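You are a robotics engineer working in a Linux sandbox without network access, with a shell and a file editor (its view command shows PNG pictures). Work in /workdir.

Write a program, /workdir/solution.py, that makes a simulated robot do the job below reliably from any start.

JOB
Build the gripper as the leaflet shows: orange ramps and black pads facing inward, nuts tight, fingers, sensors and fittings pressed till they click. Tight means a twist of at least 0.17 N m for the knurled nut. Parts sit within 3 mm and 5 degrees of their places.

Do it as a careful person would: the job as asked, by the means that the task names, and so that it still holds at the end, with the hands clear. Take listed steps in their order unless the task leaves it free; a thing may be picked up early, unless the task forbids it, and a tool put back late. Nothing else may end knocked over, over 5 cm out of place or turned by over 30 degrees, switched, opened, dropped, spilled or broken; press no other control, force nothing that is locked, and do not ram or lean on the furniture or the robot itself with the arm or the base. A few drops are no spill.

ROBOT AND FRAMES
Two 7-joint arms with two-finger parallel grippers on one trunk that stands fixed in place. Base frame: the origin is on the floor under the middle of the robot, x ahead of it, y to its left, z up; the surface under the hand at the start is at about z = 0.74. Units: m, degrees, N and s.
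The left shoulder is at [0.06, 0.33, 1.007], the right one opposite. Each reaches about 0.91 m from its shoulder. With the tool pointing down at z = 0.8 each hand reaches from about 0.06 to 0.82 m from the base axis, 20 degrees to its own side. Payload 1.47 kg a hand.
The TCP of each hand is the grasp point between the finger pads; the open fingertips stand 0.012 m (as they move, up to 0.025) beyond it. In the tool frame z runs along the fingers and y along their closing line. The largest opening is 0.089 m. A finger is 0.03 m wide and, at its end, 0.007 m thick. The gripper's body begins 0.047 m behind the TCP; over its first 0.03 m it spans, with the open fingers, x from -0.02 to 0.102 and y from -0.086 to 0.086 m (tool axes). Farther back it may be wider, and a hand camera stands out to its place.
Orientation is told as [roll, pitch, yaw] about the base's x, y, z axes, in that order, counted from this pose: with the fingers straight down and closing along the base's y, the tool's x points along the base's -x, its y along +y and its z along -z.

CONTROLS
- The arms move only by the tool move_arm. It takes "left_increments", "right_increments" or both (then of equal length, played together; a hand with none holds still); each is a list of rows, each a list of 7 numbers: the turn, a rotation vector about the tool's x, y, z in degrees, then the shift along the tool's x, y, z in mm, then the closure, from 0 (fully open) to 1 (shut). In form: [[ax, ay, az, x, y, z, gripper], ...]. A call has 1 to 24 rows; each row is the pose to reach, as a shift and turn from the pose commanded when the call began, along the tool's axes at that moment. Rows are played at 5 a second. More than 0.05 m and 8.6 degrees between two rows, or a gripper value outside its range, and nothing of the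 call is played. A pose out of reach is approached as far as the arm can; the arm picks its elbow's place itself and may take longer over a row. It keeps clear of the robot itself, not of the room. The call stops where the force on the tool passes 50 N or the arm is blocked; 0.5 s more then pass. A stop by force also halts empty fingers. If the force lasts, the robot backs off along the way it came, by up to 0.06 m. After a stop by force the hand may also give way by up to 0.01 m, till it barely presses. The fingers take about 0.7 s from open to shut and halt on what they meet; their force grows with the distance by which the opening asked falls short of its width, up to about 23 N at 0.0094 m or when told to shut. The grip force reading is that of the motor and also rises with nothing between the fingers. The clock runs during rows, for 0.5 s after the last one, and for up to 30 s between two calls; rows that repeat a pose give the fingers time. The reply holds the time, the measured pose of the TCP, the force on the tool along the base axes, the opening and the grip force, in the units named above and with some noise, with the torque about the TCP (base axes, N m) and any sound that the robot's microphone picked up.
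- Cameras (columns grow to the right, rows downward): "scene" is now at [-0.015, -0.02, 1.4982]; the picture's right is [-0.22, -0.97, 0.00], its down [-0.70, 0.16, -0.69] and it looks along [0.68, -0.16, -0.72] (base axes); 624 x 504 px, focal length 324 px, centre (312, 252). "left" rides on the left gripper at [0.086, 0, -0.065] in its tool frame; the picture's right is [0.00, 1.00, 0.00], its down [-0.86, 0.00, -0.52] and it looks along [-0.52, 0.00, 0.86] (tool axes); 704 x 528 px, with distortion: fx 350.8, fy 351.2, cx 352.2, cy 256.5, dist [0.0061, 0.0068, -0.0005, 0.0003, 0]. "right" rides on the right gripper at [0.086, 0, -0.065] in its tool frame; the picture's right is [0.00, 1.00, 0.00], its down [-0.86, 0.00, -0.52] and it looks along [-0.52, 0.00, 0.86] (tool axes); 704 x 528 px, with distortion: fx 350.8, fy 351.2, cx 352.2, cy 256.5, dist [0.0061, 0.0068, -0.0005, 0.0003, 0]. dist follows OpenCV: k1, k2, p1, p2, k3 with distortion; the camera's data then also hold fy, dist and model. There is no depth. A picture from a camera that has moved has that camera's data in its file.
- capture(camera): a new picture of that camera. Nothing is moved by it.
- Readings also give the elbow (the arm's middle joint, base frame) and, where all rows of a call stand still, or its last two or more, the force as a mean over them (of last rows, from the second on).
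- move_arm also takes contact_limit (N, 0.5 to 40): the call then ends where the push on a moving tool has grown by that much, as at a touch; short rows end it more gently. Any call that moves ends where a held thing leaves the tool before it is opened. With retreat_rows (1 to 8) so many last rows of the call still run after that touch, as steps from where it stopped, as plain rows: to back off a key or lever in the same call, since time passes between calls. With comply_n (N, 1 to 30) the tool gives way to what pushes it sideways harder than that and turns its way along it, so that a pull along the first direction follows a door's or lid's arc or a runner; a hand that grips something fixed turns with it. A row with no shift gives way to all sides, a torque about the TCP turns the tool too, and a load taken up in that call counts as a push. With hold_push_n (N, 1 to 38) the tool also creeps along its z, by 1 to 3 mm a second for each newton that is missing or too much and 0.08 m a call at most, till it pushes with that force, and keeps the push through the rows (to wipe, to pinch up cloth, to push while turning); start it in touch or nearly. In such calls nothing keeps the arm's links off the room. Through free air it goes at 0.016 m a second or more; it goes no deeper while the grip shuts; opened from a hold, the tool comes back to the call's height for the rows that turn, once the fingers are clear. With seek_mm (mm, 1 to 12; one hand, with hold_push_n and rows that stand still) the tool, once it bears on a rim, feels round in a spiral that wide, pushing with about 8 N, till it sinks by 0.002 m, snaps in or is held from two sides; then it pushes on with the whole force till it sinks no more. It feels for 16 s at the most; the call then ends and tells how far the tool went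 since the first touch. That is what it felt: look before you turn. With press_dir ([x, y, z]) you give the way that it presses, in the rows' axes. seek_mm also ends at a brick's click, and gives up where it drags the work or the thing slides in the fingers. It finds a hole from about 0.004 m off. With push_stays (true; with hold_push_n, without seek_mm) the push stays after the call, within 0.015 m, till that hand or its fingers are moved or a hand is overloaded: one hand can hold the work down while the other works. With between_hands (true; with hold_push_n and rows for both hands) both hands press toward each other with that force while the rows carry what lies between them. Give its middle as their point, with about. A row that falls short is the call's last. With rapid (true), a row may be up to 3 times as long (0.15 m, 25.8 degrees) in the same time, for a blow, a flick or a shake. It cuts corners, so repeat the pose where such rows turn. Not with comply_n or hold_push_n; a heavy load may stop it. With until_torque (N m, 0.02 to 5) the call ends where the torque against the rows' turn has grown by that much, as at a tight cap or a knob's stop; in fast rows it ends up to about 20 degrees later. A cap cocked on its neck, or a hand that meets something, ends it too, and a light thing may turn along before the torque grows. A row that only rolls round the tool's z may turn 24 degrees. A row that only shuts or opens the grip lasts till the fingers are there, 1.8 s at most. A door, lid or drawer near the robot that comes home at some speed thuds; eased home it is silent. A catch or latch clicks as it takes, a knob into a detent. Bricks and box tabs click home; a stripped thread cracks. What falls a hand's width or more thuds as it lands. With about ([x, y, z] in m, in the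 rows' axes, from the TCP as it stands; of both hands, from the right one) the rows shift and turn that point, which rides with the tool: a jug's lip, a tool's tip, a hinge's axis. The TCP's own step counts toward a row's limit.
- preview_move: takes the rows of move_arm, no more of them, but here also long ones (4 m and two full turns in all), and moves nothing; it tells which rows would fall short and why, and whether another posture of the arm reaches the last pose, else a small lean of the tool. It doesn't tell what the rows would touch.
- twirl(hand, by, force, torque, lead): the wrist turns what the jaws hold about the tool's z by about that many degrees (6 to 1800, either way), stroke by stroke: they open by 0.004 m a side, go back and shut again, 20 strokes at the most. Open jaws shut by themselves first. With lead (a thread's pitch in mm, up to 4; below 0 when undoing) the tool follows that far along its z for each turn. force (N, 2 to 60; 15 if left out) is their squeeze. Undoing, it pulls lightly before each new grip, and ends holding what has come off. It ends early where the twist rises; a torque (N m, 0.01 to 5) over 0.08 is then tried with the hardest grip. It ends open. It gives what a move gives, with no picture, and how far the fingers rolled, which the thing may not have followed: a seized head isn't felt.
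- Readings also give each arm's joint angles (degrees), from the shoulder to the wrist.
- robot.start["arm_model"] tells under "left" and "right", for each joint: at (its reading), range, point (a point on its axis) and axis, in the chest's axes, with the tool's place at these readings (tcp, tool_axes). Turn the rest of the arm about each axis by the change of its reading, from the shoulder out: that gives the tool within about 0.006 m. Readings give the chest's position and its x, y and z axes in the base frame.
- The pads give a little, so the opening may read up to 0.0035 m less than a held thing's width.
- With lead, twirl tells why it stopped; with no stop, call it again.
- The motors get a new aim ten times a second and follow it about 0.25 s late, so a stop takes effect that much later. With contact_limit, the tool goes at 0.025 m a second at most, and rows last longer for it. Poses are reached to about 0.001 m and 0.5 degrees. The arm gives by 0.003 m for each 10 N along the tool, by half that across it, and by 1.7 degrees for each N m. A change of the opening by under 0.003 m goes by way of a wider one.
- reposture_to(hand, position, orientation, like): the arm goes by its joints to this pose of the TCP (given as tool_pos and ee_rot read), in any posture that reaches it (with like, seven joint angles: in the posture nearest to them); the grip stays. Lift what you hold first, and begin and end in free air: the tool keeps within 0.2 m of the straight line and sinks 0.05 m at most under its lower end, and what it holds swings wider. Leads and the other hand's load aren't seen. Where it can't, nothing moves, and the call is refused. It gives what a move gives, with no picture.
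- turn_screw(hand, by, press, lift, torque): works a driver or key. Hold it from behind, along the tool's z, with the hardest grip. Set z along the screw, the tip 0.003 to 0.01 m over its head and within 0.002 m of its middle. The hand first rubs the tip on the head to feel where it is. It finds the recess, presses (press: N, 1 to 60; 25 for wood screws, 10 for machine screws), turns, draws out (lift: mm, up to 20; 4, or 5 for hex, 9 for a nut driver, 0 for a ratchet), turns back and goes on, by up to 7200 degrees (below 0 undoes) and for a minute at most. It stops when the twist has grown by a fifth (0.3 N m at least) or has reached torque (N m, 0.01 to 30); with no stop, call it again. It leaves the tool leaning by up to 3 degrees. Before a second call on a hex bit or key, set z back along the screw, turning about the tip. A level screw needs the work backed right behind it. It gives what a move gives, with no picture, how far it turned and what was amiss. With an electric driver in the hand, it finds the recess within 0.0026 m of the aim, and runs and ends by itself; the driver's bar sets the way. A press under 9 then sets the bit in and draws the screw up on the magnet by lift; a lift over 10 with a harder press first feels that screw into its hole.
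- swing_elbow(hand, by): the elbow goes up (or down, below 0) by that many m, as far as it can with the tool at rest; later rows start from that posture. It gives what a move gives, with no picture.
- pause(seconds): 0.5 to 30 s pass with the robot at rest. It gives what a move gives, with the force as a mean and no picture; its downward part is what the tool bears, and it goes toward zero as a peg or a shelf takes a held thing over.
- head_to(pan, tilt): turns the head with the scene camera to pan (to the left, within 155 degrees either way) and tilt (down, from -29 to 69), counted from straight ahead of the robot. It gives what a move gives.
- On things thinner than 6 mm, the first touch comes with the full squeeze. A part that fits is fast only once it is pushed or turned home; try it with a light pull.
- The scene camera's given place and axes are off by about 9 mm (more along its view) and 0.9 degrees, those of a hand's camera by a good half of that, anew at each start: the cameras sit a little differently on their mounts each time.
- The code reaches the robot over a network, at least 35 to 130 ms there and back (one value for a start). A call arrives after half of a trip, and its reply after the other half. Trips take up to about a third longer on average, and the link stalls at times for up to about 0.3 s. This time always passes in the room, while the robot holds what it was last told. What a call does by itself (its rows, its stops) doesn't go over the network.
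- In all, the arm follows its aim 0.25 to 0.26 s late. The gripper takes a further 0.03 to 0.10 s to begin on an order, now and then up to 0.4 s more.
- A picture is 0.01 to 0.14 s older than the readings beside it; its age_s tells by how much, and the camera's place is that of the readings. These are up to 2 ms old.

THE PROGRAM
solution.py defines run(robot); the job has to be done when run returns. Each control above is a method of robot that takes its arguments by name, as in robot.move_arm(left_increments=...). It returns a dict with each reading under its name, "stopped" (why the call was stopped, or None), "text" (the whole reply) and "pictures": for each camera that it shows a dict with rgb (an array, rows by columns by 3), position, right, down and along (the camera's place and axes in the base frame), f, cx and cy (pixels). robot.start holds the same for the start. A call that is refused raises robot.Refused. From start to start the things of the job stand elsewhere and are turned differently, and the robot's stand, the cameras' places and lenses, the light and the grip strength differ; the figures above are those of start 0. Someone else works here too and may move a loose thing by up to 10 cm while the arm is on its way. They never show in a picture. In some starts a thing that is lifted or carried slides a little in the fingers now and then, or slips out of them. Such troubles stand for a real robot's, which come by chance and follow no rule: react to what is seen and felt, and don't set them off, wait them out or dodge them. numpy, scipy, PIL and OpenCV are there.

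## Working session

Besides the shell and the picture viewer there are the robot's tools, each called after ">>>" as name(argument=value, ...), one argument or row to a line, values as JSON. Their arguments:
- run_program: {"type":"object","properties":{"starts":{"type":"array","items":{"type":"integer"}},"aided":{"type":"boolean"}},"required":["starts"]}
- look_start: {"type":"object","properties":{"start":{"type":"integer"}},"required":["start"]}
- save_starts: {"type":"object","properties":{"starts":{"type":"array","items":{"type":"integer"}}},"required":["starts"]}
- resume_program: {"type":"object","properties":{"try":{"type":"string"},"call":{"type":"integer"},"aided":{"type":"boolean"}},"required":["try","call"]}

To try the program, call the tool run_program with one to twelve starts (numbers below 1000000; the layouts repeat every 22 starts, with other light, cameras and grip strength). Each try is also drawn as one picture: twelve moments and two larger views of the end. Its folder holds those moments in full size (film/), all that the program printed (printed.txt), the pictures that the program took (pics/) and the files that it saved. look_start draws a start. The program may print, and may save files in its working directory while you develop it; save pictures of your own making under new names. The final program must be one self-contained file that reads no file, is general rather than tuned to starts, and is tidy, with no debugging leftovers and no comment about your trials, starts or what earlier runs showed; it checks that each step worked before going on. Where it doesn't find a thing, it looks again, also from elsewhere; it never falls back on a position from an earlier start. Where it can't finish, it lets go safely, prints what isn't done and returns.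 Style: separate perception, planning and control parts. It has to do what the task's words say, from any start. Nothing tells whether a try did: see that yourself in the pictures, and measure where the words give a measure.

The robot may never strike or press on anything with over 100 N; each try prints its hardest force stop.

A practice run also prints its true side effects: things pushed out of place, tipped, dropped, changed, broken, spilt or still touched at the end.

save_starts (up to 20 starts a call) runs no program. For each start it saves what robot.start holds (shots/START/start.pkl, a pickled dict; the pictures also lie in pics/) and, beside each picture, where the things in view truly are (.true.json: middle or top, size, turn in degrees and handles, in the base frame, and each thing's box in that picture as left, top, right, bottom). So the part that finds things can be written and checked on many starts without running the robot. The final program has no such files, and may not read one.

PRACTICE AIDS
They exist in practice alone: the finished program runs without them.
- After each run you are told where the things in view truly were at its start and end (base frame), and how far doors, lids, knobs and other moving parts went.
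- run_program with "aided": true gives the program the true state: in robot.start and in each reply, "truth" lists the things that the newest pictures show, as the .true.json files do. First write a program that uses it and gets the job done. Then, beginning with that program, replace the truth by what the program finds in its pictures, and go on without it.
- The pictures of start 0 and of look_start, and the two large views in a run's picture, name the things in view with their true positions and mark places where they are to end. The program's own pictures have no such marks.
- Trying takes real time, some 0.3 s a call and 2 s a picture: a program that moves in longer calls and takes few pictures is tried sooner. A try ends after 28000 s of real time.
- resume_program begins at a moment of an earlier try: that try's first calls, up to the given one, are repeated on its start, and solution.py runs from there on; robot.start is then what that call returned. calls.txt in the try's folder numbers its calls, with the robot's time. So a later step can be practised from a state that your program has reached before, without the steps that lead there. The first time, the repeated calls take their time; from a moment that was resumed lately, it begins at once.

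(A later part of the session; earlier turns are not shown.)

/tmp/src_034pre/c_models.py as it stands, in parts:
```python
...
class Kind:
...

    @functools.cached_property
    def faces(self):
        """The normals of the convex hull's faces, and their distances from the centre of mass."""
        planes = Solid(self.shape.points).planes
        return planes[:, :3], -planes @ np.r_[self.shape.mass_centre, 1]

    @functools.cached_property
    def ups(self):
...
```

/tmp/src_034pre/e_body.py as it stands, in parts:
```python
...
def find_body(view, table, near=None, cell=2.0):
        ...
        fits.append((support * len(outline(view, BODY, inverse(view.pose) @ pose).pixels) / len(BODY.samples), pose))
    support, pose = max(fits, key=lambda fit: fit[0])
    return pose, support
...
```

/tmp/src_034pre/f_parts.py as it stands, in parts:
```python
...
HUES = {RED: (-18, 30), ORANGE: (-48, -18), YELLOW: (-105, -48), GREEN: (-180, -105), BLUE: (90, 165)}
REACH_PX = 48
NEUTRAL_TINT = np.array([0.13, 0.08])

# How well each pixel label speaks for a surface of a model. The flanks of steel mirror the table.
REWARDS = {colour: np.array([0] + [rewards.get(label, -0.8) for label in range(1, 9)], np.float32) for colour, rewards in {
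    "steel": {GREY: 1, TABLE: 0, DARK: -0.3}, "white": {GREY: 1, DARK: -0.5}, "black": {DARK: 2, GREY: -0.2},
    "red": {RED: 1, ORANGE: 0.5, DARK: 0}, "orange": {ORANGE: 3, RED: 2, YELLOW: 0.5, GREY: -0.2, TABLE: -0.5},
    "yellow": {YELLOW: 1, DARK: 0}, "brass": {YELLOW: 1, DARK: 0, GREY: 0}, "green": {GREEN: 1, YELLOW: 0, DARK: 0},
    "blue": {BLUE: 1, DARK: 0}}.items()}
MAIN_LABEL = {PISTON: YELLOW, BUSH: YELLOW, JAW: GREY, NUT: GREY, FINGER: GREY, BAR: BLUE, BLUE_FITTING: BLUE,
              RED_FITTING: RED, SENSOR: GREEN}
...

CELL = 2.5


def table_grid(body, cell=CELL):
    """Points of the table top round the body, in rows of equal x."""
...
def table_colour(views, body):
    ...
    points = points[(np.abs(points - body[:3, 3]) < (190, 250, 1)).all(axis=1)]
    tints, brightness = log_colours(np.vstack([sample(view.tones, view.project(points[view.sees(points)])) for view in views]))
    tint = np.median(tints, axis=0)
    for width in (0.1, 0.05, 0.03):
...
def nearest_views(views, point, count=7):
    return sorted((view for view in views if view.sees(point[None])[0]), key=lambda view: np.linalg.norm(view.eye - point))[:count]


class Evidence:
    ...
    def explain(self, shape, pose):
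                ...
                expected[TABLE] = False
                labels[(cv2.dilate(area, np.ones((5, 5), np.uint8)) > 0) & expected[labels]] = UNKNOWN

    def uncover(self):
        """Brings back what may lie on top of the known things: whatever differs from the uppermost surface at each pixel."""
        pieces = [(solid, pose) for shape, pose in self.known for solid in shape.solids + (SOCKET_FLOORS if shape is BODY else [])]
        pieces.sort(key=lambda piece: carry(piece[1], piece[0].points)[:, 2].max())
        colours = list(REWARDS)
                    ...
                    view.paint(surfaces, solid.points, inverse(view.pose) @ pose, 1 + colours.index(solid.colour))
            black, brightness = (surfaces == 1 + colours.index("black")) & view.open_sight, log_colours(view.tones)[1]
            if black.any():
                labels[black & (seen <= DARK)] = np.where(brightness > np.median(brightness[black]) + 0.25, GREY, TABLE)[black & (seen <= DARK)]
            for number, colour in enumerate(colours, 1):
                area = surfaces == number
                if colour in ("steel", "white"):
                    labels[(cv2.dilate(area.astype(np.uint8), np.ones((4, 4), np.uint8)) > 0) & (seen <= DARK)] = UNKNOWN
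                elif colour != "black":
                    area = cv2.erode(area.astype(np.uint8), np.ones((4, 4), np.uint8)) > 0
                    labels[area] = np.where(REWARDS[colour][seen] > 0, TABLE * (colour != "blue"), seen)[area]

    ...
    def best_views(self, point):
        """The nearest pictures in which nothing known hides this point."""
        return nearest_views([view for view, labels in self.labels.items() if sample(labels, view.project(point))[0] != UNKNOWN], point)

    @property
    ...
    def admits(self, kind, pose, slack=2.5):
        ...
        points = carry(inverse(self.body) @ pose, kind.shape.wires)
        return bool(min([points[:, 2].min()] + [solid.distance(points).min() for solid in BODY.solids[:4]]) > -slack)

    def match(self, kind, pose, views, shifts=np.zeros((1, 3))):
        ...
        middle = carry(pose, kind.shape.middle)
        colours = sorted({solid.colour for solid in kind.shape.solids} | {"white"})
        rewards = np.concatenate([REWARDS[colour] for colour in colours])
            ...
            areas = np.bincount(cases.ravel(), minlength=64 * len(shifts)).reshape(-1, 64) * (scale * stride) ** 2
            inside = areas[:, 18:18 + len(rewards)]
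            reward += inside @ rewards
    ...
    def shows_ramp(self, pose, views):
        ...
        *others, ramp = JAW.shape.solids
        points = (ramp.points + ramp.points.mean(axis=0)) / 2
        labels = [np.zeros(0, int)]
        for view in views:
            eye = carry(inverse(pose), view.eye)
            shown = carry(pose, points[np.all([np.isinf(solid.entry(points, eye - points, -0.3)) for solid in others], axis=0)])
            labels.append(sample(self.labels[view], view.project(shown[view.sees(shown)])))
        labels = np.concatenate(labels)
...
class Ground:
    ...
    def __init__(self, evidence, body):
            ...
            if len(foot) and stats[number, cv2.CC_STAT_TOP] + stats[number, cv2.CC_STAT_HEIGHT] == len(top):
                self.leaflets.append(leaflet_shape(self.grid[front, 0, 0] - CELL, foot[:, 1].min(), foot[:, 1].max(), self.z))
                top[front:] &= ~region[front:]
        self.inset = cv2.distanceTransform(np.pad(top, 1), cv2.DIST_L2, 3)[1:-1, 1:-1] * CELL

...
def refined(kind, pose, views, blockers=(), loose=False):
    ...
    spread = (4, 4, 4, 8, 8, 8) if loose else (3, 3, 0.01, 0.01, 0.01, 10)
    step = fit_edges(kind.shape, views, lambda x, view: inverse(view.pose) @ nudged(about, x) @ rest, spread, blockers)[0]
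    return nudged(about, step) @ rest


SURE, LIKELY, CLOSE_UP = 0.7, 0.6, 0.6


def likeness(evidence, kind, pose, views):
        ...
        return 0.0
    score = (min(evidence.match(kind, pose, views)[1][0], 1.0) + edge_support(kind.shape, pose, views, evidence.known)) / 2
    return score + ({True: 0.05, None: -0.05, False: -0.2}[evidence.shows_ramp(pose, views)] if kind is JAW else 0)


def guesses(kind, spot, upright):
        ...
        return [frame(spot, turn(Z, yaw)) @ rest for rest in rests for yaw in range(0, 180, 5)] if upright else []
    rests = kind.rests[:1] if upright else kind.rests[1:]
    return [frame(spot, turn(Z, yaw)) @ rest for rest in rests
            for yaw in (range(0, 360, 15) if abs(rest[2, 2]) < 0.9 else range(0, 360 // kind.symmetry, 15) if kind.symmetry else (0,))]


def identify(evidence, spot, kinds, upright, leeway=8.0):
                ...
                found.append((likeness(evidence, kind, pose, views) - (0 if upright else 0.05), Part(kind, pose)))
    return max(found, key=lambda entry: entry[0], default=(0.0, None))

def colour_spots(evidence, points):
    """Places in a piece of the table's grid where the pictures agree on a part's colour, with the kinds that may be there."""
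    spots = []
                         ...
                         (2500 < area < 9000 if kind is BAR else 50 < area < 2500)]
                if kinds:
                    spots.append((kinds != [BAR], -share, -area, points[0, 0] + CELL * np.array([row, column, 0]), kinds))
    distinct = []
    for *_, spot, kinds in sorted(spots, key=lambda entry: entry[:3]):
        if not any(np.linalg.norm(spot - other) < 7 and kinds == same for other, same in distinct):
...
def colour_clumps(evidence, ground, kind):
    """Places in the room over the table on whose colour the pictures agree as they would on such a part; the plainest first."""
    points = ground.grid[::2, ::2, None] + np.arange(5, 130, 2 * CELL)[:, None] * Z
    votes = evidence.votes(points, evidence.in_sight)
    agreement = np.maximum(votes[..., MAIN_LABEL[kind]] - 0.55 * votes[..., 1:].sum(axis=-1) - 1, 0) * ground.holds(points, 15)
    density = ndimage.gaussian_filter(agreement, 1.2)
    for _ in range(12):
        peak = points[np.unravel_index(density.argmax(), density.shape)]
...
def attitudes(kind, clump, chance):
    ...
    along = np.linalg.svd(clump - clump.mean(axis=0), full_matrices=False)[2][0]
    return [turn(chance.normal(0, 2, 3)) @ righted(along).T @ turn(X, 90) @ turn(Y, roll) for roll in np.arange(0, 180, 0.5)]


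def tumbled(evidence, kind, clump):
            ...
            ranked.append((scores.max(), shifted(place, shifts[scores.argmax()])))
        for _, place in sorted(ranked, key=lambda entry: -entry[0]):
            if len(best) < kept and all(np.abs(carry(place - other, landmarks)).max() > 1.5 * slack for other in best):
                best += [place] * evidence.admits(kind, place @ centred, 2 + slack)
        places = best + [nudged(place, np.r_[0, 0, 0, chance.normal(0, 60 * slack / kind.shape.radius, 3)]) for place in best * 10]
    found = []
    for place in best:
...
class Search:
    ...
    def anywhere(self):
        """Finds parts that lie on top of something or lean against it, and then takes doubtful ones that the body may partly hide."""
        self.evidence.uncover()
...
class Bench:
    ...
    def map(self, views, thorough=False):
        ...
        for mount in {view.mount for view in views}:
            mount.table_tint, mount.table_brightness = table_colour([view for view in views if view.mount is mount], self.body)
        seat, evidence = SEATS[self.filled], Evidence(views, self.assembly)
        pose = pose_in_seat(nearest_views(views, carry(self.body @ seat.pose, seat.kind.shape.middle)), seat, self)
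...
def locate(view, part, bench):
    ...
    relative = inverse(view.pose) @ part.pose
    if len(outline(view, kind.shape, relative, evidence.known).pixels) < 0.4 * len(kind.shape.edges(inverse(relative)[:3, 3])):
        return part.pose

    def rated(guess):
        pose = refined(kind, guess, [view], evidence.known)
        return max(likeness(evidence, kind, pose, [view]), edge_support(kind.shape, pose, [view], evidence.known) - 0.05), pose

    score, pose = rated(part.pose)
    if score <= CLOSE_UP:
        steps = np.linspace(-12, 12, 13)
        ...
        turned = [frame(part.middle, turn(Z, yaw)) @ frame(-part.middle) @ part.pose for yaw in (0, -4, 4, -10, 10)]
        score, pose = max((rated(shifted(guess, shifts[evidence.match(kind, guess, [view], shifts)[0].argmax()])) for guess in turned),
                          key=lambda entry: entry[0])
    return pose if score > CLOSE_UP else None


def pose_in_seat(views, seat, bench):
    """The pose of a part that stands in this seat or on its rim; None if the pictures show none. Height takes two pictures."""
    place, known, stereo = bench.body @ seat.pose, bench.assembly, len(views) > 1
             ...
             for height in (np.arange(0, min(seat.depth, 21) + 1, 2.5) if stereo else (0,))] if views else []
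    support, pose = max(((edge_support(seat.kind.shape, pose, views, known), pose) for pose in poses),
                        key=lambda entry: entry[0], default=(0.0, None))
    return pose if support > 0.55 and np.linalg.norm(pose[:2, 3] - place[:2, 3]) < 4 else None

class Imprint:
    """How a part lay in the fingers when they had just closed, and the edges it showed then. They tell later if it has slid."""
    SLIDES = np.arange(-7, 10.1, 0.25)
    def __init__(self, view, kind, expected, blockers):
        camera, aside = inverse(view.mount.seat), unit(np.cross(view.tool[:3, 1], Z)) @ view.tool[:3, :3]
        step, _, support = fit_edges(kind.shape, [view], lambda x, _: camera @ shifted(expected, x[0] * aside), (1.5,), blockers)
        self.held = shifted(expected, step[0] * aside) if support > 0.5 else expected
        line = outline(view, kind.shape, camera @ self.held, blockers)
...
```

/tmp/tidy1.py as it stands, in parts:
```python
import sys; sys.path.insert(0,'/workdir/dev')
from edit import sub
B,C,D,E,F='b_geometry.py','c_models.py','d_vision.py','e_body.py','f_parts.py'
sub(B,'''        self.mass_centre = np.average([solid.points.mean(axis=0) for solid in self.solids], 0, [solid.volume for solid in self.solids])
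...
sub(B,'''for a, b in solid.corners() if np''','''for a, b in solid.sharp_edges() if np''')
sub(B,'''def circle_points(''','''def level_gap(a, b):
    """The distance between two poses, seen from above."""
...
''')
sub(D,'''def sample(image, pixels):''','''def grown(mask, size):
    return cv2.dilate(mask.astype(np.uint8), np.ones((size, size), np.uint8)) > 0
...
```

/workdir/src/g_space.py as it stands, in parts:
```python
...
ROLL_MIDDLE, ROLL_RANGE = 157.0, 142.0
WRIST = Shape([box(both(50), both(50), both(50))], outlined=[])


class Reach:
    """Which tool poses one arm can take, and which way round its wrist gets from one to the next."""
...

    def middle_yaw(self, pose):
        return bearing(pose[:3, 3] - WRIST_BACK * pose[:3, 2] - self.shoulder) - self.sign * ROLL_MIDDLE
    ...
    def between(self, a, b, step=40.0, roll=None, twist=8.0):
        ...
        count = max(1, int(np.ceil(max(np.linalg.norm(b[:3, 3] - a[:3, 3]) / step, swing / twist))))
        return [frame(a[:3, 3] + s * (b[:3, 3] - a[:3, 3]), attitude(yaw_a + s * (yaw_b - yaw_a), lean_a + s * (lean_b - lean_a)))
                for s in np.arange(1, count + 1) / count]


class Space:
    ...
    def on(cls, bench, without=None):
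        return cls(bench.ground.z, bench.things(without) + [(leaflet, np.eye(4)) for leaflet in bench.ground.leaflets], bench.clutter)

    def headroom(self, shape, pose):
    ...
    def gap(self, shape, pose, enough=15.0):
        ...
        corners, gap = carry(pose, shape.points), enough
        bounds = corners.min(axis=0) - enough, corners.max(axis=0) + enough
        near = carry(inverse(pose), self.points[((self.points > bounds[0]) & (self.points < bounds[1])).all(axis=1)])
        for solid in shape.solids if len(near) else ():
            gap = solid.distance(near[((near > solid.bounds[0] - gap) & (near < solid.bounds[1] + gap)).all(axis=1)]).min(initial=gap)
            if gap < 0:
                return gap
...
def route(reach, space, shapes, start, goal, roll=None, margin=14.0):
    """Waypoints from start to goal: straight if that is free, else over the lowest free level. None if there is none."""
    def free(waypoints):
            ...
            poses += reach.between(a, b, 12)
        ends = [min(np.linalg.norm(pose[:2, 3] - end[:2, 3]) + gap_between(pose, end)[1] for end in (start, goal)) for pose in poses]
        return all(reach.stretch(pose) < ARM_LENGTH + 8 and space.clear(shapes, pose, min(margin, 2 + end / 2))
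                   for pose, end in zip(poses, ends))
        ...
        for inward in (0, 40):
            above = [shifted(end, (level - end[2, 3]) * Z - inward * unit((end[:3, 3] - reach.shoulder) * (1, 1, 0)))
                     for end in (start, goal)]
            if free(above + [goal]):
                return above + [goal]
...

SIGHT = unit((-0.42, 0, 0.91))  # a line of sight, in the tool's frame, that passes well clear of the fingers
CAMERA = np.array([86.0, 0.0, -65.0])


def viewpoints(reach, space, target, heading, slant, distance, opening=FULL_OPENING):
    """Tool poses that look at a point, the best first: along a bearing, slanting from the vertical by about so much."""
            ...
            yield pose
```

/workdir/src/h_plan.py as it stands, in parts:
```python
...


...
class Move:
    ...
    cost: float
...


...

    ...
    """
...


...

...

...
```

```bash
cd /workdir && python /tmp/tidy1.py && cat > /tmp/tidy2.py <<'EOF'
import sys; sys.path.insert(0,'/workdir/dev')
from edit import sub
F='f_parts.py'
sub(F,'''REACH_PX = 48
NEUTRAL_TINT = np.array([0.13, 0.08])

# How well each pixel label speaks for a surface of a model. The flanks of steel mirror the table.
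REWARDS = {colour: np.array([0] + [rewards.get(label, -0.8) for label in range(1, 9)], np.float32) for colour, rewards in {
    "steel": {GREY: 1, TABLE: 0, DARK: -0.3}, "white": {GREY: 1, DARK: -0.5}, "black": {DARK: 2, GREY: -0.2},
    "red": {RED: 1, ORANGE: 0.5, DARK: 0}, "orange": {ORANGE: 3, RED: 2, YELLOW: 0.5, GREY: -0.2, TABLE: -0.5},
    "yellow": {YELLOW: 1, DARK: 0}, "brass": {YELLOW: 1, DARK: 0, GREY: 0}, "green": {GREEN: 1, YELLOW: 0, DARK: 0},
    "blue": {BLUE: 1, DARK: 0}}.items()}
''','''NEUTRAL_TINT = np.array([0.13, 0.08])  # how a grey thing differs from the greenish table
CELL = 2.5  # of the table's map
MOST_SHIFT = 48  # px by which a silhouette is moved in a search
SURE, LIKELY = 0.7, 0.6  # levels of likeness

# How well each pixel label speaks for a surface of a model. The flanks of steel mirror the table.
PLEAS = {"steel": {GREY: 1, TABLE: 0, DARK: -0.3},
         "white": {GREY: 1, DARK: -0.5},
         "black": {DARK: 2, GREY: -0.2},
         "red": {RED: 1, ORANGE: 0.5, DARK: 0},
         "orange": {ORANGE: 3, RED: 2, YELLOW: 0.5, GREY: -0.2, TABLE: -0.5},
         "yellow": {YELLOW: 1, DARK: 0},
         "brass": {YELLOW: 1, DARK: 0, GREY: 0},
         "green": {GREEN: 1, YELLOW: 0, DARK: 0},
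         "blue": {BLUE: 1, DARK: 0}}
REWARDS = {colour: np.array([0] + [pleas.get(label, -0.8) for label in range(1, 9)], np.float32)
           for colour, pleas in PLEAS.items()}
'''.replace('PLEAS','SIGNS').replace('pleas','signs'))
sub(F,'''CELL = 2.5


def table_grid''','''def table_grid''')
sub(F,'''    tints, brightness = log_colours(np.vstack([sample(view.tones, view.project(points[view.sees(points)])) for view in views]))
''','''    tones = [sample(view.tones, view.project(points[view.sees(points)])) for view in views]
    tints, brightness = log_colours(np.vstack(tones))
''')
sub(F,'''    return sorted((view for view in views if view.sees(point[None])[0]), key=lambda view: np.linalg.norm(view.eye - point))[:count]
''','''    seeing = [view for view in views if view.sees(point[None])[0]]
    return sorted(seeing, key=lambda view: np.linalg.norm(view.eye - point))[:count]


def silhouette(view, kind, pose):
    """A part as a picture would show it: 2 plus the number of each surface's colour, and 1 on a rim round them.

    Returns that canvas, its top left corner in the picture and the mm that a pixel spans there.
    """
    relative, colours = inverse(view.pose) @ pose, kind.colours
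    pixels = view.pixels(carry(relative, kind.shape.points))
    scale, corner = carry(relative, kind.shape.middle)[2] / view.focal[0], np.floor(pixels.min(axis=0)).astype(int) - 12
    canvas = np.zeros(np.ceil(pixels.max(axis=0) - corner + 12).astype(int)[::-1], np.uint8)
    for solid in kind.shape.far_to_near(inverse(relative)[:3, 3]):
        view.paint(canvas, solid.points, relative, 2 + colours.index(solid.colour), corner)
        if solid.colour == "steel":
            heights = solid.points @ pose[2, :3]
            top = solid.points[heights > heights.max() - 1.9]
            view.paint(canvas, top, relative, 2 + colours.index("white"), corner)
    canvas[grown(canvas, 2 * int(min(3 / scale, 8) + 1.5) + 1) & ~grown(canvas, 3)] = 1
    return canvas, corner, scale
''')
sub(F,'''                labels[(cv2.dilate(area, np.ones((5, 5), np.uint8)) > 0) & expected[labels]] = UNKNOWN''','''                labels[grown(area, 5) & expected[labels]] = UNKNOWN''')
sub(F,'''        """Brings back what may lie on top of the known things: whatever differs from the uppermost surface at each pixel."""
        pieces = [(solid, pose) for shape, pose in self.known for solid in shape.solids + (SOCKET_FLOORS if shape is BODY else [])]
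''','''        """Brings back what may lie on top of the known things: whatever differs from their uppermost surfaces."""
        pieces = [(solid, pose) for shape, pose in self.known for solid in shape.solids + MOUTHS * (shape is BODY)]
''')
sub(F,'''            black, brightness = (surfaces == 1 + colours.index("black")) & view.open_sight, log_colours(view.tones)[1]
            if black.any():
                labels[black & (seen <= DARK)] = np.where(brightness > np.median(brightness[black]) + 0.25, GREY, TABLE)[black & (seen <= DARK)]
''','''            black, plain = (surfaces == 1 + colours.index("black")) & view.open_sight, seen <= DARK
            if black.any():
                brightness = log_colours(view.tones)[1]
                paler = brightness > np.median(brightness[black]) + 0.25
                labels[black & plain] = np.where(paler, GREY, TABLE)[black & plain]
''')
sub(F,'''                    labels[(cv2.dilate(area.astype(np.uint8), np.ones((4, 4), np.uint8)) > 0) & (seen <= DARK)] = UNKNOWN
''','''                    labels[grown(area, 4) & plain] = UNKNOWN
''')
sub(F,'''                    area = cv2.erode(area.astype(np.uint8), np.ones((4, 4), np.uint8)) > 0
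''','''                    area = shrunk(area, 4)
''')
sub(F,'''        return nearest_views([view for view, labels in self.labels.items() if sample(labels, view.project(point))[0] != UNKNOWN], point)
''','''        views = [view for view, labels in self.labels.items() if sample(labels, view.project(point))[0] != UNKNOWN]
        return nearest_views(views, point)
''')
sub(F,'''for solid in BODY.solids[:4]]) > -slack)''','''for solid in BULK]) > -slack)''')
s=open('/workdir/src/f_parts.py').read()
a=s.index('        colours = sorted({solid.colour for solid in kind.shape.solids} | {"white"})');b=s.index('            inside = areas[:, 18:18')
s=s[:a]+'''        rewards = np.concatenate([REWARDS[colour] for colour in kind.colours])
        for view in views:
            if carry(inverse(view.pose) @ pose, kind.shape.points)[:, 2].min() < 20:
                continue
            canvas, corner, scale = silhouette(view, kind, pose)
            stride = 1 + int(np.sqrt(canvas.size / 2500))
            rows, columns = stride * np.array(np.nonzero(canvas[::stride, ::stride]))
            patch = cv2.warpAffine(self.labels[view], np.c_[np.eye(2), MOST_SHIFT - corner],
                                   tuple(np.array(canvas.shape[::-1]) + 2 * MOST_SHIFT), flags=cv2.INTER_NEAREST)
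            moves = np.rint(view.project(middle + shifts) - view.project(middle)).astype(int)
            moves = np.clip(moves + MOST_SHIFT, 0, 2 * MOST_SHIFT)
            labels = patch.ravel()[(moves @ (1, patch.shape[1]))[:, None] + rows * patch.shape[1] + columns]
            cases = labels + 9 * canvas[rows, columns] + 64 * np.arange(len(shifts))[:, None]
            areas = np.bincount(cases.ravel(), minlength=64 * len(shifts)).reshape(-1, 64) * (scale * stride) ** 2
'''+s[b:]
open('/workdir/src/f_parts.py','w').write(s)
sub('c_models.py','''    @functools.cached_property
    def faces(self):''','''    @functools.cached_property
    def colours(self):
        """Those of its surfaces; the top of a steel one looks white."""
        return sorted({solid.colour for solid in self.shape.solids} | {"white"})

    @functools.cached_property
    def faces(self):''')
sub(F,'''        points = (ramp.points + ramp.points.mean(axis=0)) / 2
''','''        points = (ramp.points + ramp.centre) / 2
''')
sub(F,'''            shown = carry(pose, points[np.all([np.isinf(solid.entry(points, eye - points, -0.3)) for solid in others], axis=0)])
''','''            unhidden = np.all([np.isinf(solid.entry(points, eye - points, -0.3)) for solid in others], axis=0)
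            shown = carry(pose, points[unhidden])
''')
sub(F,'''                self.leaflets.append(leaflet_shape(self.grid[front, 0, 0] - CELL, foot[:, 1].min(), foot[:, 1].max(), self.z))
''','''                low, high = foot[:, 1].min(), foot[:, 1].max()
                self.leaflets.append(leaflet_shape(self.grid[front, 0, 0] - CELL, low, high, self.z))
''')
sub(F,'''        self.inset = cv2.distanceTransform(np.pad(top, 1), cv2.DIST_L2, 3)[1:-1, 1:-1] * CELL''','''        self.inset = inset(np.pad(top, 1))[1:-1, 1:-1] * CELL''')
sub(F,'''    step = fit_edges(kind.shape, views, lambda x, view: inverse(view.pose) @ nudged(about, x) @ rest, spread, blockers)[0]
    return nudged(about, step) @ rest


SURE, LIKELY, CLOSE_UP = 0.7, 0.6, 0.6
''','''    step, _ = fit_edges(kind.shape, views, lambda x, v: inverse(v.pose) @ nudged(about, x) @ rest, spread, blockers)
    return nudged(about, step) @ rest
''')
sub(F,'''    score = (min(evidence.match(kind, pose, views)[1][0], 1.0) + edge_support(kind.shape, pose, views, evidence.known)) / 2
    return score + ({True: 0.05, None: -0.05, False: -0.2}[evidence.shows_ramp(pose, views)] if kind is JAW else 0)
''','''    colours = min(evidence.match(kind, pose, views)[1][0], 1.0)
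    ramp = {True: 0.05, None: -0.05, False: -0.2}[evidence.shows_ramp(pose, views)] if kind is JAW else 0
    return (colours + edge_support(kind.shape, pose, views, evidence.known)) / 2 + ramp
''')
sub(F,'''    rests = kind.rests[:1] if upright else kind.rests[1:]
    return [frame(spot, turn(Z, yaw)) @ rest for rest in rests
            for yaw in (range(0, 360, 15) if abs(rest[2, 2]) < 0.9 else range(0, 360 // kind.symmetry, 15) if kind.symmetry else (0,))]
''','''    rests, period = kind.rests[:1] if upright else kind.rests[1:], 360 // kind.symmetry if kind.symmetry else 1
    return [frame(spot, turn(Z, yaw)) @ rest for rest in rests
            for yaw in range(0, 360 if abs(rest[2, 2]) < 0.9 else period, 15)]
''')
sub(F,'''"""Places in a piece of the table's grid where the pictures agree on a part's colour, with the kinds that may be there."""''',
'''"""Places on the table's grid where the pictures agree on a part's colour, with the kinds that may be there."""''')
sub(F,'''                if kinds:
                    spots.append((kinds != [BAR], -share, -area, points[0, 0] + CELL * np.array([row, column, 0]), kinds))
''','''                if kinds:
                    spot = points[0, 0] + CELL * np.array([row, column, 0])
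                    spots.append((kinds != [BAR], -share, -area, spot, kinds))
''')
sub(F,'''"""Places in the room over the table on whose colour the pictures agree as they would on such a part; the plainest first."""''',
'''"""Places in the room over the table that have this part's colour in most pictures; the plainest first."""''')
sub(F,'''    agreement = np.maximum(votes[..., MAIN_LABEL[kind]] - 0.55 * votes[..., 1:].sum(axis=-1) - 1, 0) * ground.holds(points, 15)
    density = ndimage.gaussian_filter(agreement, 1.2)
''','''    agreement = np.maximum(votes[..., MAIN_LABEL[kind]] - 0.55 * votes[..., 1:].sum(axis=-1) - 1, 0)
    density = ndimage.gaussian_filter(agreement * ground.holds(points, 15), 1.2)
''')
sub(F,'''    return [turn(chance.normal(0, 2, 3)) @ righted(along).T @ turn(X, 90) @ turn(Y, roll) for roll in np.arange(0, 180, 0.5)]
''','''    lying = righted(along).T @ turn(X, 90)
    return [turn(chance.normal(0, 2, 3)) @ lying @ turn(Y, roll) for roll in np.arange(0, 180, 0.5)]
''')
sub(F,'''        places = best + [nudged(place, np.r_[0, 0, 0, chance.normal(0, 60 * slack / kind.shape.radius, 3)]) for place in best * 10]
''','''        wobble = 60 * slack / kind.shape.radius
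        places = best + [nudged(place, np.r_[0, 0, 0, chance.normal(0, wobble, 3)]) for place in best * 10]
''')
sub(F,'''        for _, place in sorted(ranked, key=lambda entry: -entry[0]):
            if len(best) < kept and all(np.abs(carry(place - other, landmarks)).max() > 1.5 * slack for other in best):
                best += [place] * evidence.admits(kind, place @ centred, 2 + slack)
''','''        for _, place in sorted(ranked, key=lambda entry: -entry[0]):
            if (len(best) < kept and all(np.abs(carry(place - other, landmarks)).max() > 1.5 * slack for other in best)
                    and evidence.admits(kind, place @ centred, 2 + slack)):
                best.append(place)
''')
sub(F,'''"""Finds parts that lie on top of something or lean against it, and then takes doubtful ones that the body may partly hide."""''',
'''"""Finds parts that lie on something or lean against it, then takes doubtful ones that the body may hide."""''')
sub(F,'''            mount.table_tint, mount.table_brightness = table_colour([view for view in views if view.mount is mount], self.body)
''','''            own = [view for view in views if view.mount is mount]
            mount.table_tint, mount.table_brightness = table_colour(own, self.body)
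''')
sub(F,'''    if len(outline(view, kind.shape, relative, evidence.known).pixels) < 0.4 * len(kind.shape.edges(inverse(relative)[:3, 3])):
        return part.pose
''','''    shown = outline(view, kind.shape, relative, evidence.known)
    if len(shown.pixels) < 0.4 * len(kind.shape.edges(inverse(relative)[:3, 3])):
        return part.pose
''')
sub(F,'''        return max(likeness(evidence, kind, pose, [view]), edge_support(kind.shape, pose, [view], evidence.known) - 0.05), pose

    score, pose = rated(part.pose)
    if score <= CLOSE_UP:''','''        support = edge_support(kind.shape, pose, [view], evidence.known)
        return max(likeness(evidence, kind, pose, [view]), support - 0.05), pose

    score, pose = rated(part.pose)
    if score <= LIKELY:''')
sub(F,'''        score, pose = max((rated(shifted(guess, shifts[evidence.match(kind, guess, [view], shifts)[0].argmax()])) for guess in turned),
                          key=lambda entry: entry[0])
    return pose if score > CLOSE_UP else None
''','''        moved = [shifted(guess, shifts[evidence.match(kind, guess, [view], shifts)[0].argmax()]) for guess in turned]
        score, pose = best_of(map(rated, moved))
    return pose if score > LIKELY else None
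''')
s=open('/workdir/src/f_parts.py').read()
assert s.count('max(found, key=lambda entry: entry[0], default=(0.0, None))')==2
s=s.replace('max(found, key=lambda entry: entry[0], default=(0.0, None))','best_of(found)')
open('/workdir/src/f_parts.py','w').write(s)
sub(F,'''    support, pose = max(((edge_support(seat.kind.shape, pose, views, known), pose) for pose in poses),
                        key=lambda entry: entry[0], default=(0.0, None))
    return pose if support > 0.55 and np.linalg.norm(pose[:2, 3] - place[:2, 3]) < 4 else None''','''    support, pose = best_of((edge_support(seat.kind.shape, pose, views, known), pose) for pose in poses)
    return pose if support > 0.55 and level_gap(pose, place) < 4 else None''')
sub('e_body.py','''    support, pose = max(fits, key=lambda fit: fit[0])''','''    support, pose = best_of(fits)''')
sub('d_vision.py','''def grown(mask, size):''','''def best_of(rated):
    """Of pairs of a score and a finding, the one with the highest score."""
    return max(rated, key=lambda entry: entry[0], default=(0.0, None))


def grown(mask, size):''')
sub(F,'''"""The pose of a part that stands in this seat or on its rim; None if the pictures show none. Height takes two pictures."""''',
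'''"""The pose of a part that stands in this seat or, given several pictures, on its rim; None if they show none."""''')
sub(F,'''"""How a part lay in the fingers when they had just closed, and the edges it showed then. They tell later if it has slid."""''',
'''"""How a part lay in the fingers when they closed, and the edges it showed then, which tell later if it has slid."""''')
sub(F,'''        step, _, support = fit_edges(kind.shape, [view], lambda x, _: camera @ shifted(expected, x[0] * aside), (1.5,), blockers)
''','''        step, support = fit_edges(kind.shape, [view], lambda x, _: camera @ shifted(expected, x[0] * aside), (1.5,),
                                  blockers)
''')
EOF
python /tmp/tidy2.py && cat > /tmp/tidy3.py <<'EOF'
import sys; sys.path.insert(0,'/workdir/dev')
from edit import sub
G,H,I,J='g_space.py','h_plan.py','i_control.py','j_job.py'
sub(G,'''        return [frame(a[:3, 3] + s * (b[:3, 3] - a[:3, 3]), attitude(yaw_a + s * (yaw_b - yaw_a), lean_a + s * (lean_b - lean_a)))
                for s in np.arange(1, count + 1) / count]
''','''        steps = np.linspace(np.r_[a[:3, 3], yaw_a, lean_a], np.r_[b[:3, 3], yaw_b, lean_b], count + 1)[1:]
        return [frame(each[:3], attitude(each[3], each[4:])) for each in steps]
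''')
sub(G,'''        return cls(bench.ground.z, bench.things(without) + [(leaflet, np.eye(4)) for leaflet in bench.ground.leaflets], bench.clutter)
''','''        leaflets = [(leaflet, np.eye(4)) for leaflet in bench.ground.leaflets]
        return cls(bench.ground.z, bench.things(without) + leaflets, bench.clutter)
''')
sub(G,'''        bounds = corners.min(axis=0) - enough, corners.max(axis=0) + enough
        near = carry(inverse(pose), self.points[((self.points > bounds[0]) & (self.points < bounds[1])).all(axis=1)])
        for solid in shape.solids if len(near) else ():
            gap = solid.distance(near[((near > solid.bounds[0] - gap) & (near < solid.bounds[1] + gap)).all(axis=1)]).min(initial=gap)
''','''        near = carry(inverse(pose), within(self.points, corners.min(axis=0), corners.max(axis=0), enough))
        for solid in shape.solids if len(near) else ():
            gap = solid.distance(within(near, *solid.bounds, gap)).min(initial=gap)
''')
sub('b_geometry.py','''def circle_points(''','''def within(points, low, high, margin):
    """The points that lie in a box or so near it."""
    return points[((points > low - margin) & (points < high + margin)).all(axis=1)]


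def circle_points(''')
sub(G,'''"""Waypoints from start to goal: straight if that is free, else over the lowest free level. None if there is none."""''',
'''"""Waypoints from start to goal: straight if that is free, else over the lowest free level; None if none is."""''')
sub(G,'''        ends = [min(np.linalg.norm(pose[:2, 3] - end[:2, 3]) + gap_between(pose, end)[1] for end in (start, goal)) for pose in poses]
''','''        ends = [min(level_gap(pose, end) + gap_between(pose, end)[1] for end in (start, goal)) for pose in poses]
''')
sub(G,'''WRIST = Shape([box(both(50), both(50), both(50))], outlined=[])
''','''WRIST = Shape([box(both(50), both(50), both(50))], outlined=[])
CAMERA = np.array([86.0, 0.0, -65.0])
SIGHT = unit((-0.42, 0, 0.91))  # a line of sight, in the tool's frame, that passes well clear of the fingers
''')
sub(G,'''SIGHT = unit((-0.42, 0, 0.91))  # a line of sight, in the tool's frame, that passes well clear of the fingers
CAMERA = np.array([86.0, 0.0, -65.0])


def viewpoints''','''def viewpoints''')

sub(H,'''TOLERANCES = ((10, 4.0), (7, 2.0), (5, 0.8))  # how much wider than a part the fingers open, and the least gap round them
''','''TOLERANCES = ((10, 4.0), (7, 2.0), (5, 0.8))  # how much wider than a part the fingers open, and their least gap
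''')
sub(H,'''# the direction in which it lifts the part; None for one that stands in its seat and stays there''','''# the direction in which it lifts the part; None for one that stands in its seat already''')
sub(H,'''            yield Grip(pinch.width, frame(place, attitude(yaw)), kind.rests[0], rank * (2 if kind is BAR else 1) + abs(offset) / 20)
''','''            cost = rank * (2 if kind is BAR else 1) + abs(offset) / 20
            yield Grip(pinch.width, frame(place, attitude(yaw)), kind.rests[0], cost)
''')
sub(H,'''    Without righting it lands on the same face, or just as it lies. Else it lands upright, or on its side if that is a step toward it;
    it may then be let go still leaning, by a share of what would tip it back, and has to if a finger comes to lie under it.
''','''    Without righting it lands on the same face, or just as it lies. Else it lands upright, or on its side if that is a
    step toward it; it may then be let go still leaning, by a share of what would tip it back, and has to if a finger
    comes to lie under it.
''')
sub(H,'''    for up in np.unique(np.round([same for up in ups for same in kind.spun(up, np.cross(Z, line @ rotation))], 6), axis=0):
''','''    ups = [same for up in ups for same in kind.spun(up, np.cross(Z, line @ rotation))]
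    for up in np.unique(np.round(ups, 6), axis=0):
''')
sub(H,'''"""The grips with this rotation of the tool, from the deepest that the table allows to the least that gets a hold."""''',
'''"""The grips with this rotation of the tool, from the deepest that the table allows to the least that holds."""''')
sub(H,'''    heights, sideways = np.arange(pinch.low + 0.5, pinch.high), np.arange(-pinch.breadth / 2, pinch.breadth / 2 + 0.1, 2.0)
''','''    heights = np.arange(pinch.low + 0.5, pinch.high)
    sideways = np.arange(-pinch.breadth / 2, pinch.breadth / 2 + 0.1, 2.0)
''')
sub(H,'''        covered = min(np.sum((np.abs(points[:, 0]) < 13.5) & (points[:, 2] < tip)) for points in (carry(into, f) for f in faces))
''','''        covered = min(np.sum((np.abs(x) < 13.5) & (z < tip)) for x, _, z in (carry(into, side).T for side in faces))
''')
sub(H,'''            yield Grip(width, inverse(into @ pose), landing, awkward + 4 * max(0.0, 1 - covered / (90 if pinch.breadth else 13)) ** 2)
''','''            scant = max(0.0, 1 - covered / (90 if pinch.breadth else 13))
            yield Grip(width, inverse(into @ pose), landing, awkward + 4 * scant ** 2)
''')
sub(H,'''    else:
        pitches, offsets = (range(-65, 66, 5), range(-18, 19, 3)) if righting else (range(-60, 61, 10), range(-18, 19, 6))
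''','''    elif righting:
        pitches, offsets = range(-65, 66, 5), range(-18, 19, 3)
    else:
        pitches, offsets = range(-60, 61, 10), range(-18, 19, 6)
''')
sub(H,'''if np.linalg.norm(part.pose[:2, 3] - place[:2, 3]) < 4 and''','''if level_gap(part.pose, place) < 4 and''')
sub(H,'''"""The best move that takes hold of this part as it stands in the seat; None if something is in the way there."""''',
'''"""The best move that takes hold of this part as it stands in the seat; None if something is in the way."""''')
sub(H,'''"""A move that takes a part away from beside the body before the growing assembly shuts it in; None if none is due."""''',
'''"""A move that takes a part from beside the body before the assembly shuts it in; None if none is due."""''')
sub(H,'''        touching, wires, stretches = space.gap(shape, part.pose), carry(part.pose, shape.wires), np.linspace(5, HOVER, 9)
        away = unit((part.middle - space.points[np.linalg.norm(space.points - part.middle, axis=1).argmin()]) * (1, 1, 0))
''','''        touching, wires = space.gap(shape, part.pose), carry(part.pose, shape.wires)
        nearest = space.points[np.linalg.norm(space.points - part.middle, axis=1).argmin()]
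        away, stretches = unit((part.middle - nearest) * (1, 1, 0)), np.linspace(5, HOVER, 9)
''')
sub(H,'''            return all(space.gap(shape, shifted(part.pose, far * way)) >= min(margin, touching - 0.5 + far / 12) for far in stretches)
''','''            return all(space.gap(shape, shifted(part.pose, far * way)) >= min(margin, touching - 0.5 + far / 12)
                       for far in stretches)
''')
sub(H,'''        moves = [Move(reach, part, grip, grip.width + play, way_in, way_out, grip.cost + (10 - gap) / 3 + self.strain(reach, grasp))
''','''        cost = grip.cost + (10 - gap) / 3
        moves = [Move(reach, part, grip, grip.width + play, way_in, way_out, cost + self.strain(reach, grasp))
''')
sub(H,'''            pickups = [move for reach in self.reaches
                       for move in sorted((move for move in pickups if move.reach is reach), key=lambda move: move.cost)[:1]]
        moves = [replace(pickup, goal=goal, seat=seat) for pickup in pickups for goal in goals]
''','''            pickups = [cheapest(move for move in pickups if move.reach is reach) for reach in self.reaches]
        moves = [replace(pickup, goal=goal, seat=seat) for pickup in pickups if pickup for goal in goals]
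''')
sub(H,'''        free = (ground.bare & (ground.inset > 15)).astype(np.uint8)
''','''        free = ground.bare & (ground.inset > 15)
''')
sub(H,'''        free[rows, columns] = 0
        room, spots = cv2.distanceTransform(free, cv2.DIST_L2, 3)[::4, ::4] * CELL, ground.grid[::4, ::4]
''','''        free[rows, columns] = False
        room, spots = inset(free)[::4, ::4] * CELL, ground.grid[::4, ::4]
''')
sub(H,'''        cost = 3 * np.maximum(60 - room, 0) + 0.5 * np.maximum(farther - 620, 0) + 0.1 * np.linalg.norm(spots - part.middle, axis=-1)
''','''        way = np.linalg.norm(spots - part.middle, axis=-1)
        cost = 3 * np.maximum(60 - room, 0) + 0.5 * np.maximum(farther - 620, 0) + 0.1 * way
''')
sub(H,'''        pickups = (pickup for righting in aims for pickup in self.carrying_pickups(part, tolerance, righting, 60)[:12:2])
        return first(self.to_table(pickup, seat) for pickup in pickups)
''','''        return first(self.to_table(pickup, seat) for righting in aims
                     for pickup in self.carrying_pickups(part, tolerance, righting, 60)[:12:2])
''')
sub(H,'''            moves = [replace(pickup, goal=goal, seat=None) for goal in goals if self.has_room(space, part.kind.shape, goal)]
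''','''            moves = [replace(pickup, goal=goal, seat=None) for goal in goals if self.has_room(space, part.kind, goal)]
''')
sub(H,'''    def has_room(self, space, shape, pose):
        ground, points = self.bench.ground, carry(pose, shape.wires)
        return (ground.holds(points, 20) & sample(ground.bare, ground.cells(points))).all() and space.gap(shape, pose) >= 12
''','''    def has_room(self, space, kind, pose):
        ground, points = self.bench.ground, carry(pose, kind.shape.wires)
        bare = ground.holds(points, 20) & sample(ground.bare, ground.cells(points))
        return bare.all() and space.gap(kind.shape, pose) >= 12
''')

sub(I,'''        shoulder = np.asarray(start["chest position"]) + start["arm_model"][side]["point"][0] @ np.asarray(start["chest axes"])
        self.reach = Reach(side, 1000 * shoulder)
''','''        shoulder = start["arm_model"][side]["point"][0] @ np.asarray(start["chest axes"]) + start["chest position"]
        self.reach = Reach(side, 1000 * shoulder)
''')
sub(I,'''        return frame(1000 * self.reading("tool_pos"), Rotation.from_euler("xyz", self.reading("ee_rot"), degrees=True).as_matrix() @ DOWN)
''','''        rotation = Rotation.from_euler("xyz", self.reading("ee_rot"), degrees=True).as_matrix()
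        return frame(1000 * self.reading("tool_pos"), rotation @ DOWN)
''')
sub(I,'''"""Moves slowly till it is there or the push has grown by the limit, and then stops pushing. Returns the way left."""''',
'''"""Moves slowly till it is there or the push has grown by the limit; stops pushing. Returns the way left."""''')
sub(I,'''        for first in range(0, len(poses), ROWS_PER_CALL):
            batch, began = poses[first:first + ROWS_PER_CALL], self.aim''','''        for played in range(0, len(poses), ROWS_PER_CALL):
            batch, began = poses[played:played + ROWS_PER_CALL], self.aim''')

sub(J,'''SURVEY = (((-110, -130, 0), 0, 15, 290), ((-15, 0, 54), -10, 40, 190), ((-40, -230, 0), -60, 25, 290), ((-15, 0, 54), -90, 5, 180),
          ((70, -130, 0), -170, 20, 270), ((-15, 0, 54), -180, 35, 180), ((-15, 0, 54), -270, 5, 180), ((0, -130, 0), -270, 30, 280))
SEARCH = (((-170, -60, 0), 0, 5, 260), ((-120, -280, 0), -30, 10, 260), ((130, -300, 0), -20, 30, 280), ((140, -80, 0), 0, 25, 250),
          ((0, -80, 10), -260, 45, 200), ((40, -30, 10), -190, 40, 210))
''','''SURVEY = (((-110, -130, 0), 0, 15, 290), ((-15, 0, 54), -10, 40, 190), ((-40, -230, 0), -60, 25, 290),
          ((-15, 0, 54), -90, 5, 180), ((70, -130, 0), -170, 20, 270), ((-15, 0, 54), -180, 35, 180),
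          ((-15, 0, 54), -270, 5, 180), ((0, -130, 0), -270, 30, 280))
SEARCH = (((-170, -60, 0), 0, 5, 260), ((-120, -280, 0), -30, 10, 260), ((130, -300, 0), -20, 30, 280),
          ((140, -80, 0), 0, 25, 250), ((0, -80, 10), -260, 45, 200), ((40, -30, 10), -190, 40, 210))
''')
sub(J,'''PITCH, THREAD, TORQUE = 1.0, 6.2, 0.23  # the nuts' pitch and their way on the studs in mm, and the twist to reach in N m
''','''PITCH, THREAD = 1.0, 6.2  # the nuts' pitch, and their way on the studs
TORQUE = 0.23  # N m; a nut is tight from 0.17 on
''')
sub(J,'''            first = shifted(arm.aim, min(rise, 40) * Z)
            inward = min(max(arm.reach.stretch(first) - 570, 0), 50) * unit((arm.reach.shoulder - first[:3, 3]) * (1, 1, 0))
            with contextlib.suppress(Trouble):
                arm.go([first, shifted(arm.aim, rise * Z + inward)])
''','''            lifted = shifted(arm.aim, min(rise, 40) * Z)
            inward = np.clip(arm.reach.stretch(lifted) - 570, 0, 50) * arm.reach.inward(lifted)
            with contextlib.suppress(Trouble):
                arm.go([lifted, shifted(arm.aim, rise * Z + inward)])
''')
sub(G,'''    def middle_yaw(self, pose):''','''    def inward(self, pose):
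        """The level direction toward the shoulder."""
        return unit((self.shoulder - pose[:3, 3]) * (1, 1, 0))

    def middle_yaw(self, pose):''')
sub(G,'''            above = [shifted(end, (level - end[2, 3]) * Z - inward * unit((end[:3, 3] - reach.shoulder) * (1, 1, 0)))
                     for end in (start, goal)]
''','''            above = [shifted(end, (level - end[2, 3]) * Z + inward * reach.inward(end)) for end in (start, goal)]
''')
sub(J,'''                for pose in itertools.islice(viewpoints(arm.reach, self.space(), target, mirror * heading + aside, slant, distance), 1):
                    try:
                        self.travel(arm, pose)
                        views.append(arm.look())
                    except Trouble:
                        self.withdraw(arm)
''','''                pose = viewpoint(arm.reach, self.space(), target, mirror * heading + aside, slant, distance)
                try:
                    if pose is not None:
                        self.travel(arm, pose)
                        views.append(arm.look())
                except Trouble:
                    self.withdraw(arm)
''')
sub(G,'''def viewpoints(reach, space, target, heading, slant, distance, opening=FULL_OPENING):
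    """Tool poses that look at a point, the best first: along a bearing, slanting from the vertical by about so much."""''',
'''def viewpoint(reach, space, target, heading, slant, distance):
    """A tool pose that looks at a point, about along a bearing and at a slant from the vertical; None if none fits."""''')
sub(G,'''hand_shape(round(opening)), np.eye(4))], pose, 15):
            yield pose
''','''hand_shape(round(FULL_OPENING)), np.eye(4))], pose, 15):
            return pose
    return None
''')
sub(J,'''        self.imprint = Imprint(arm.look(), move.part.kind, shifted(planned, error * (1, 0, 1)), self.bench.things(without=move.part))
''','''        expected = shifted(planned, error * (1, 0, 1))
        self.imprint = Imprint(arm.look(), move.part.kind, expected, self.bench.things(without=move.part))
''')
sub(J,'''np.linalg.norm(arm.aim[:2, 3] - move.release[:2, 3]) < 15''','''level_gap(arm.aim, move.release) < 15''')
sub(J,'''            arm.feel([shifted(move.release, min(15, self.height(arm, move)) * Z), shifted(move.release, -10 * Z)], limit)
''','''            arm.feel([shifted(move.release, height * Z) for height in (min(15, self.height(arm, move)), -10)], limit)
''')
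sub(J,'''            if seeking:
                arm.seek(10, 3)
                self.check_load(arm, move)
            target = shifted(arm.aim, (level - self.height(arm, move)) * Z) if seeking else shifted(move.release, level * Z)
''','''            target = shifted(move.release, level * Z)
            if seeking:
                arm.seek(10, 3)
                self.check_load(arm, move)
                target = shifted(arm.aim, (level - self.height(arm, move)) * Z)
''')
sub(J,'''        print("Not done: " + ", ".join(seat.name for seat in job.open_seats) if job.open_seats else "The gripper is built.")
''','''        undone = ", ".join(seat.name for seat in job.open_seats)
        print(f"Not done: {undone}" if undone else "The gripper is built.")
''')
EOF
python /tmp/tidy3.py && ./build.sh && awk 'length>120 {print FNR": "$0}' solution.py; cat /tmp/l3.txt /tmp/p.txt
```

```text
2413 solution.py
piston 1 126 [630. -90.] [-93. 102.  11.] 16s  lean16/60+10 up0.9 | seat
piston 2 1 [680.  10.] [-112.   80.   10.] 17s  lean5/29+10 up-0.0 |  lean0/64+10 up0.9 | seat
piston 3 110 [630. -90.] [ 27. 155.  11.] 41s sensor lean10/10+7 up1.0 |  lean55/35+10 up-0.0 |  lean20/44+10 up0.9 | seat
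jaw 1 8 [630. -90.] [-150.  161.   20.] 26s finger lean10/10+10 up1.0 |  lean35/20+10 up1.0 | seat
jaw 2 2 [630. -90.] [  36. -160.   17.] 7s  lean5/62+10 up0.9 | seat
jaw 3 5 [630. -40.] [ -60. -139.   10.] 5s  lean50/40+10 up1.0 | seat
jaw 4 111 [680.  10.] [  61. -135.   10.] 4s  lean5/76+10 up0.9 | seat
jaw 5 130 [630.  10.] [-109.  158.   17.] 8s  lean30/37+10 up0.9 | seat
jaw 6 131 [630. -40.] [83. 98. 15.] 12s  lean20/3+10 up-0.0 |  lean35/55+10 up1.0 | seat
```

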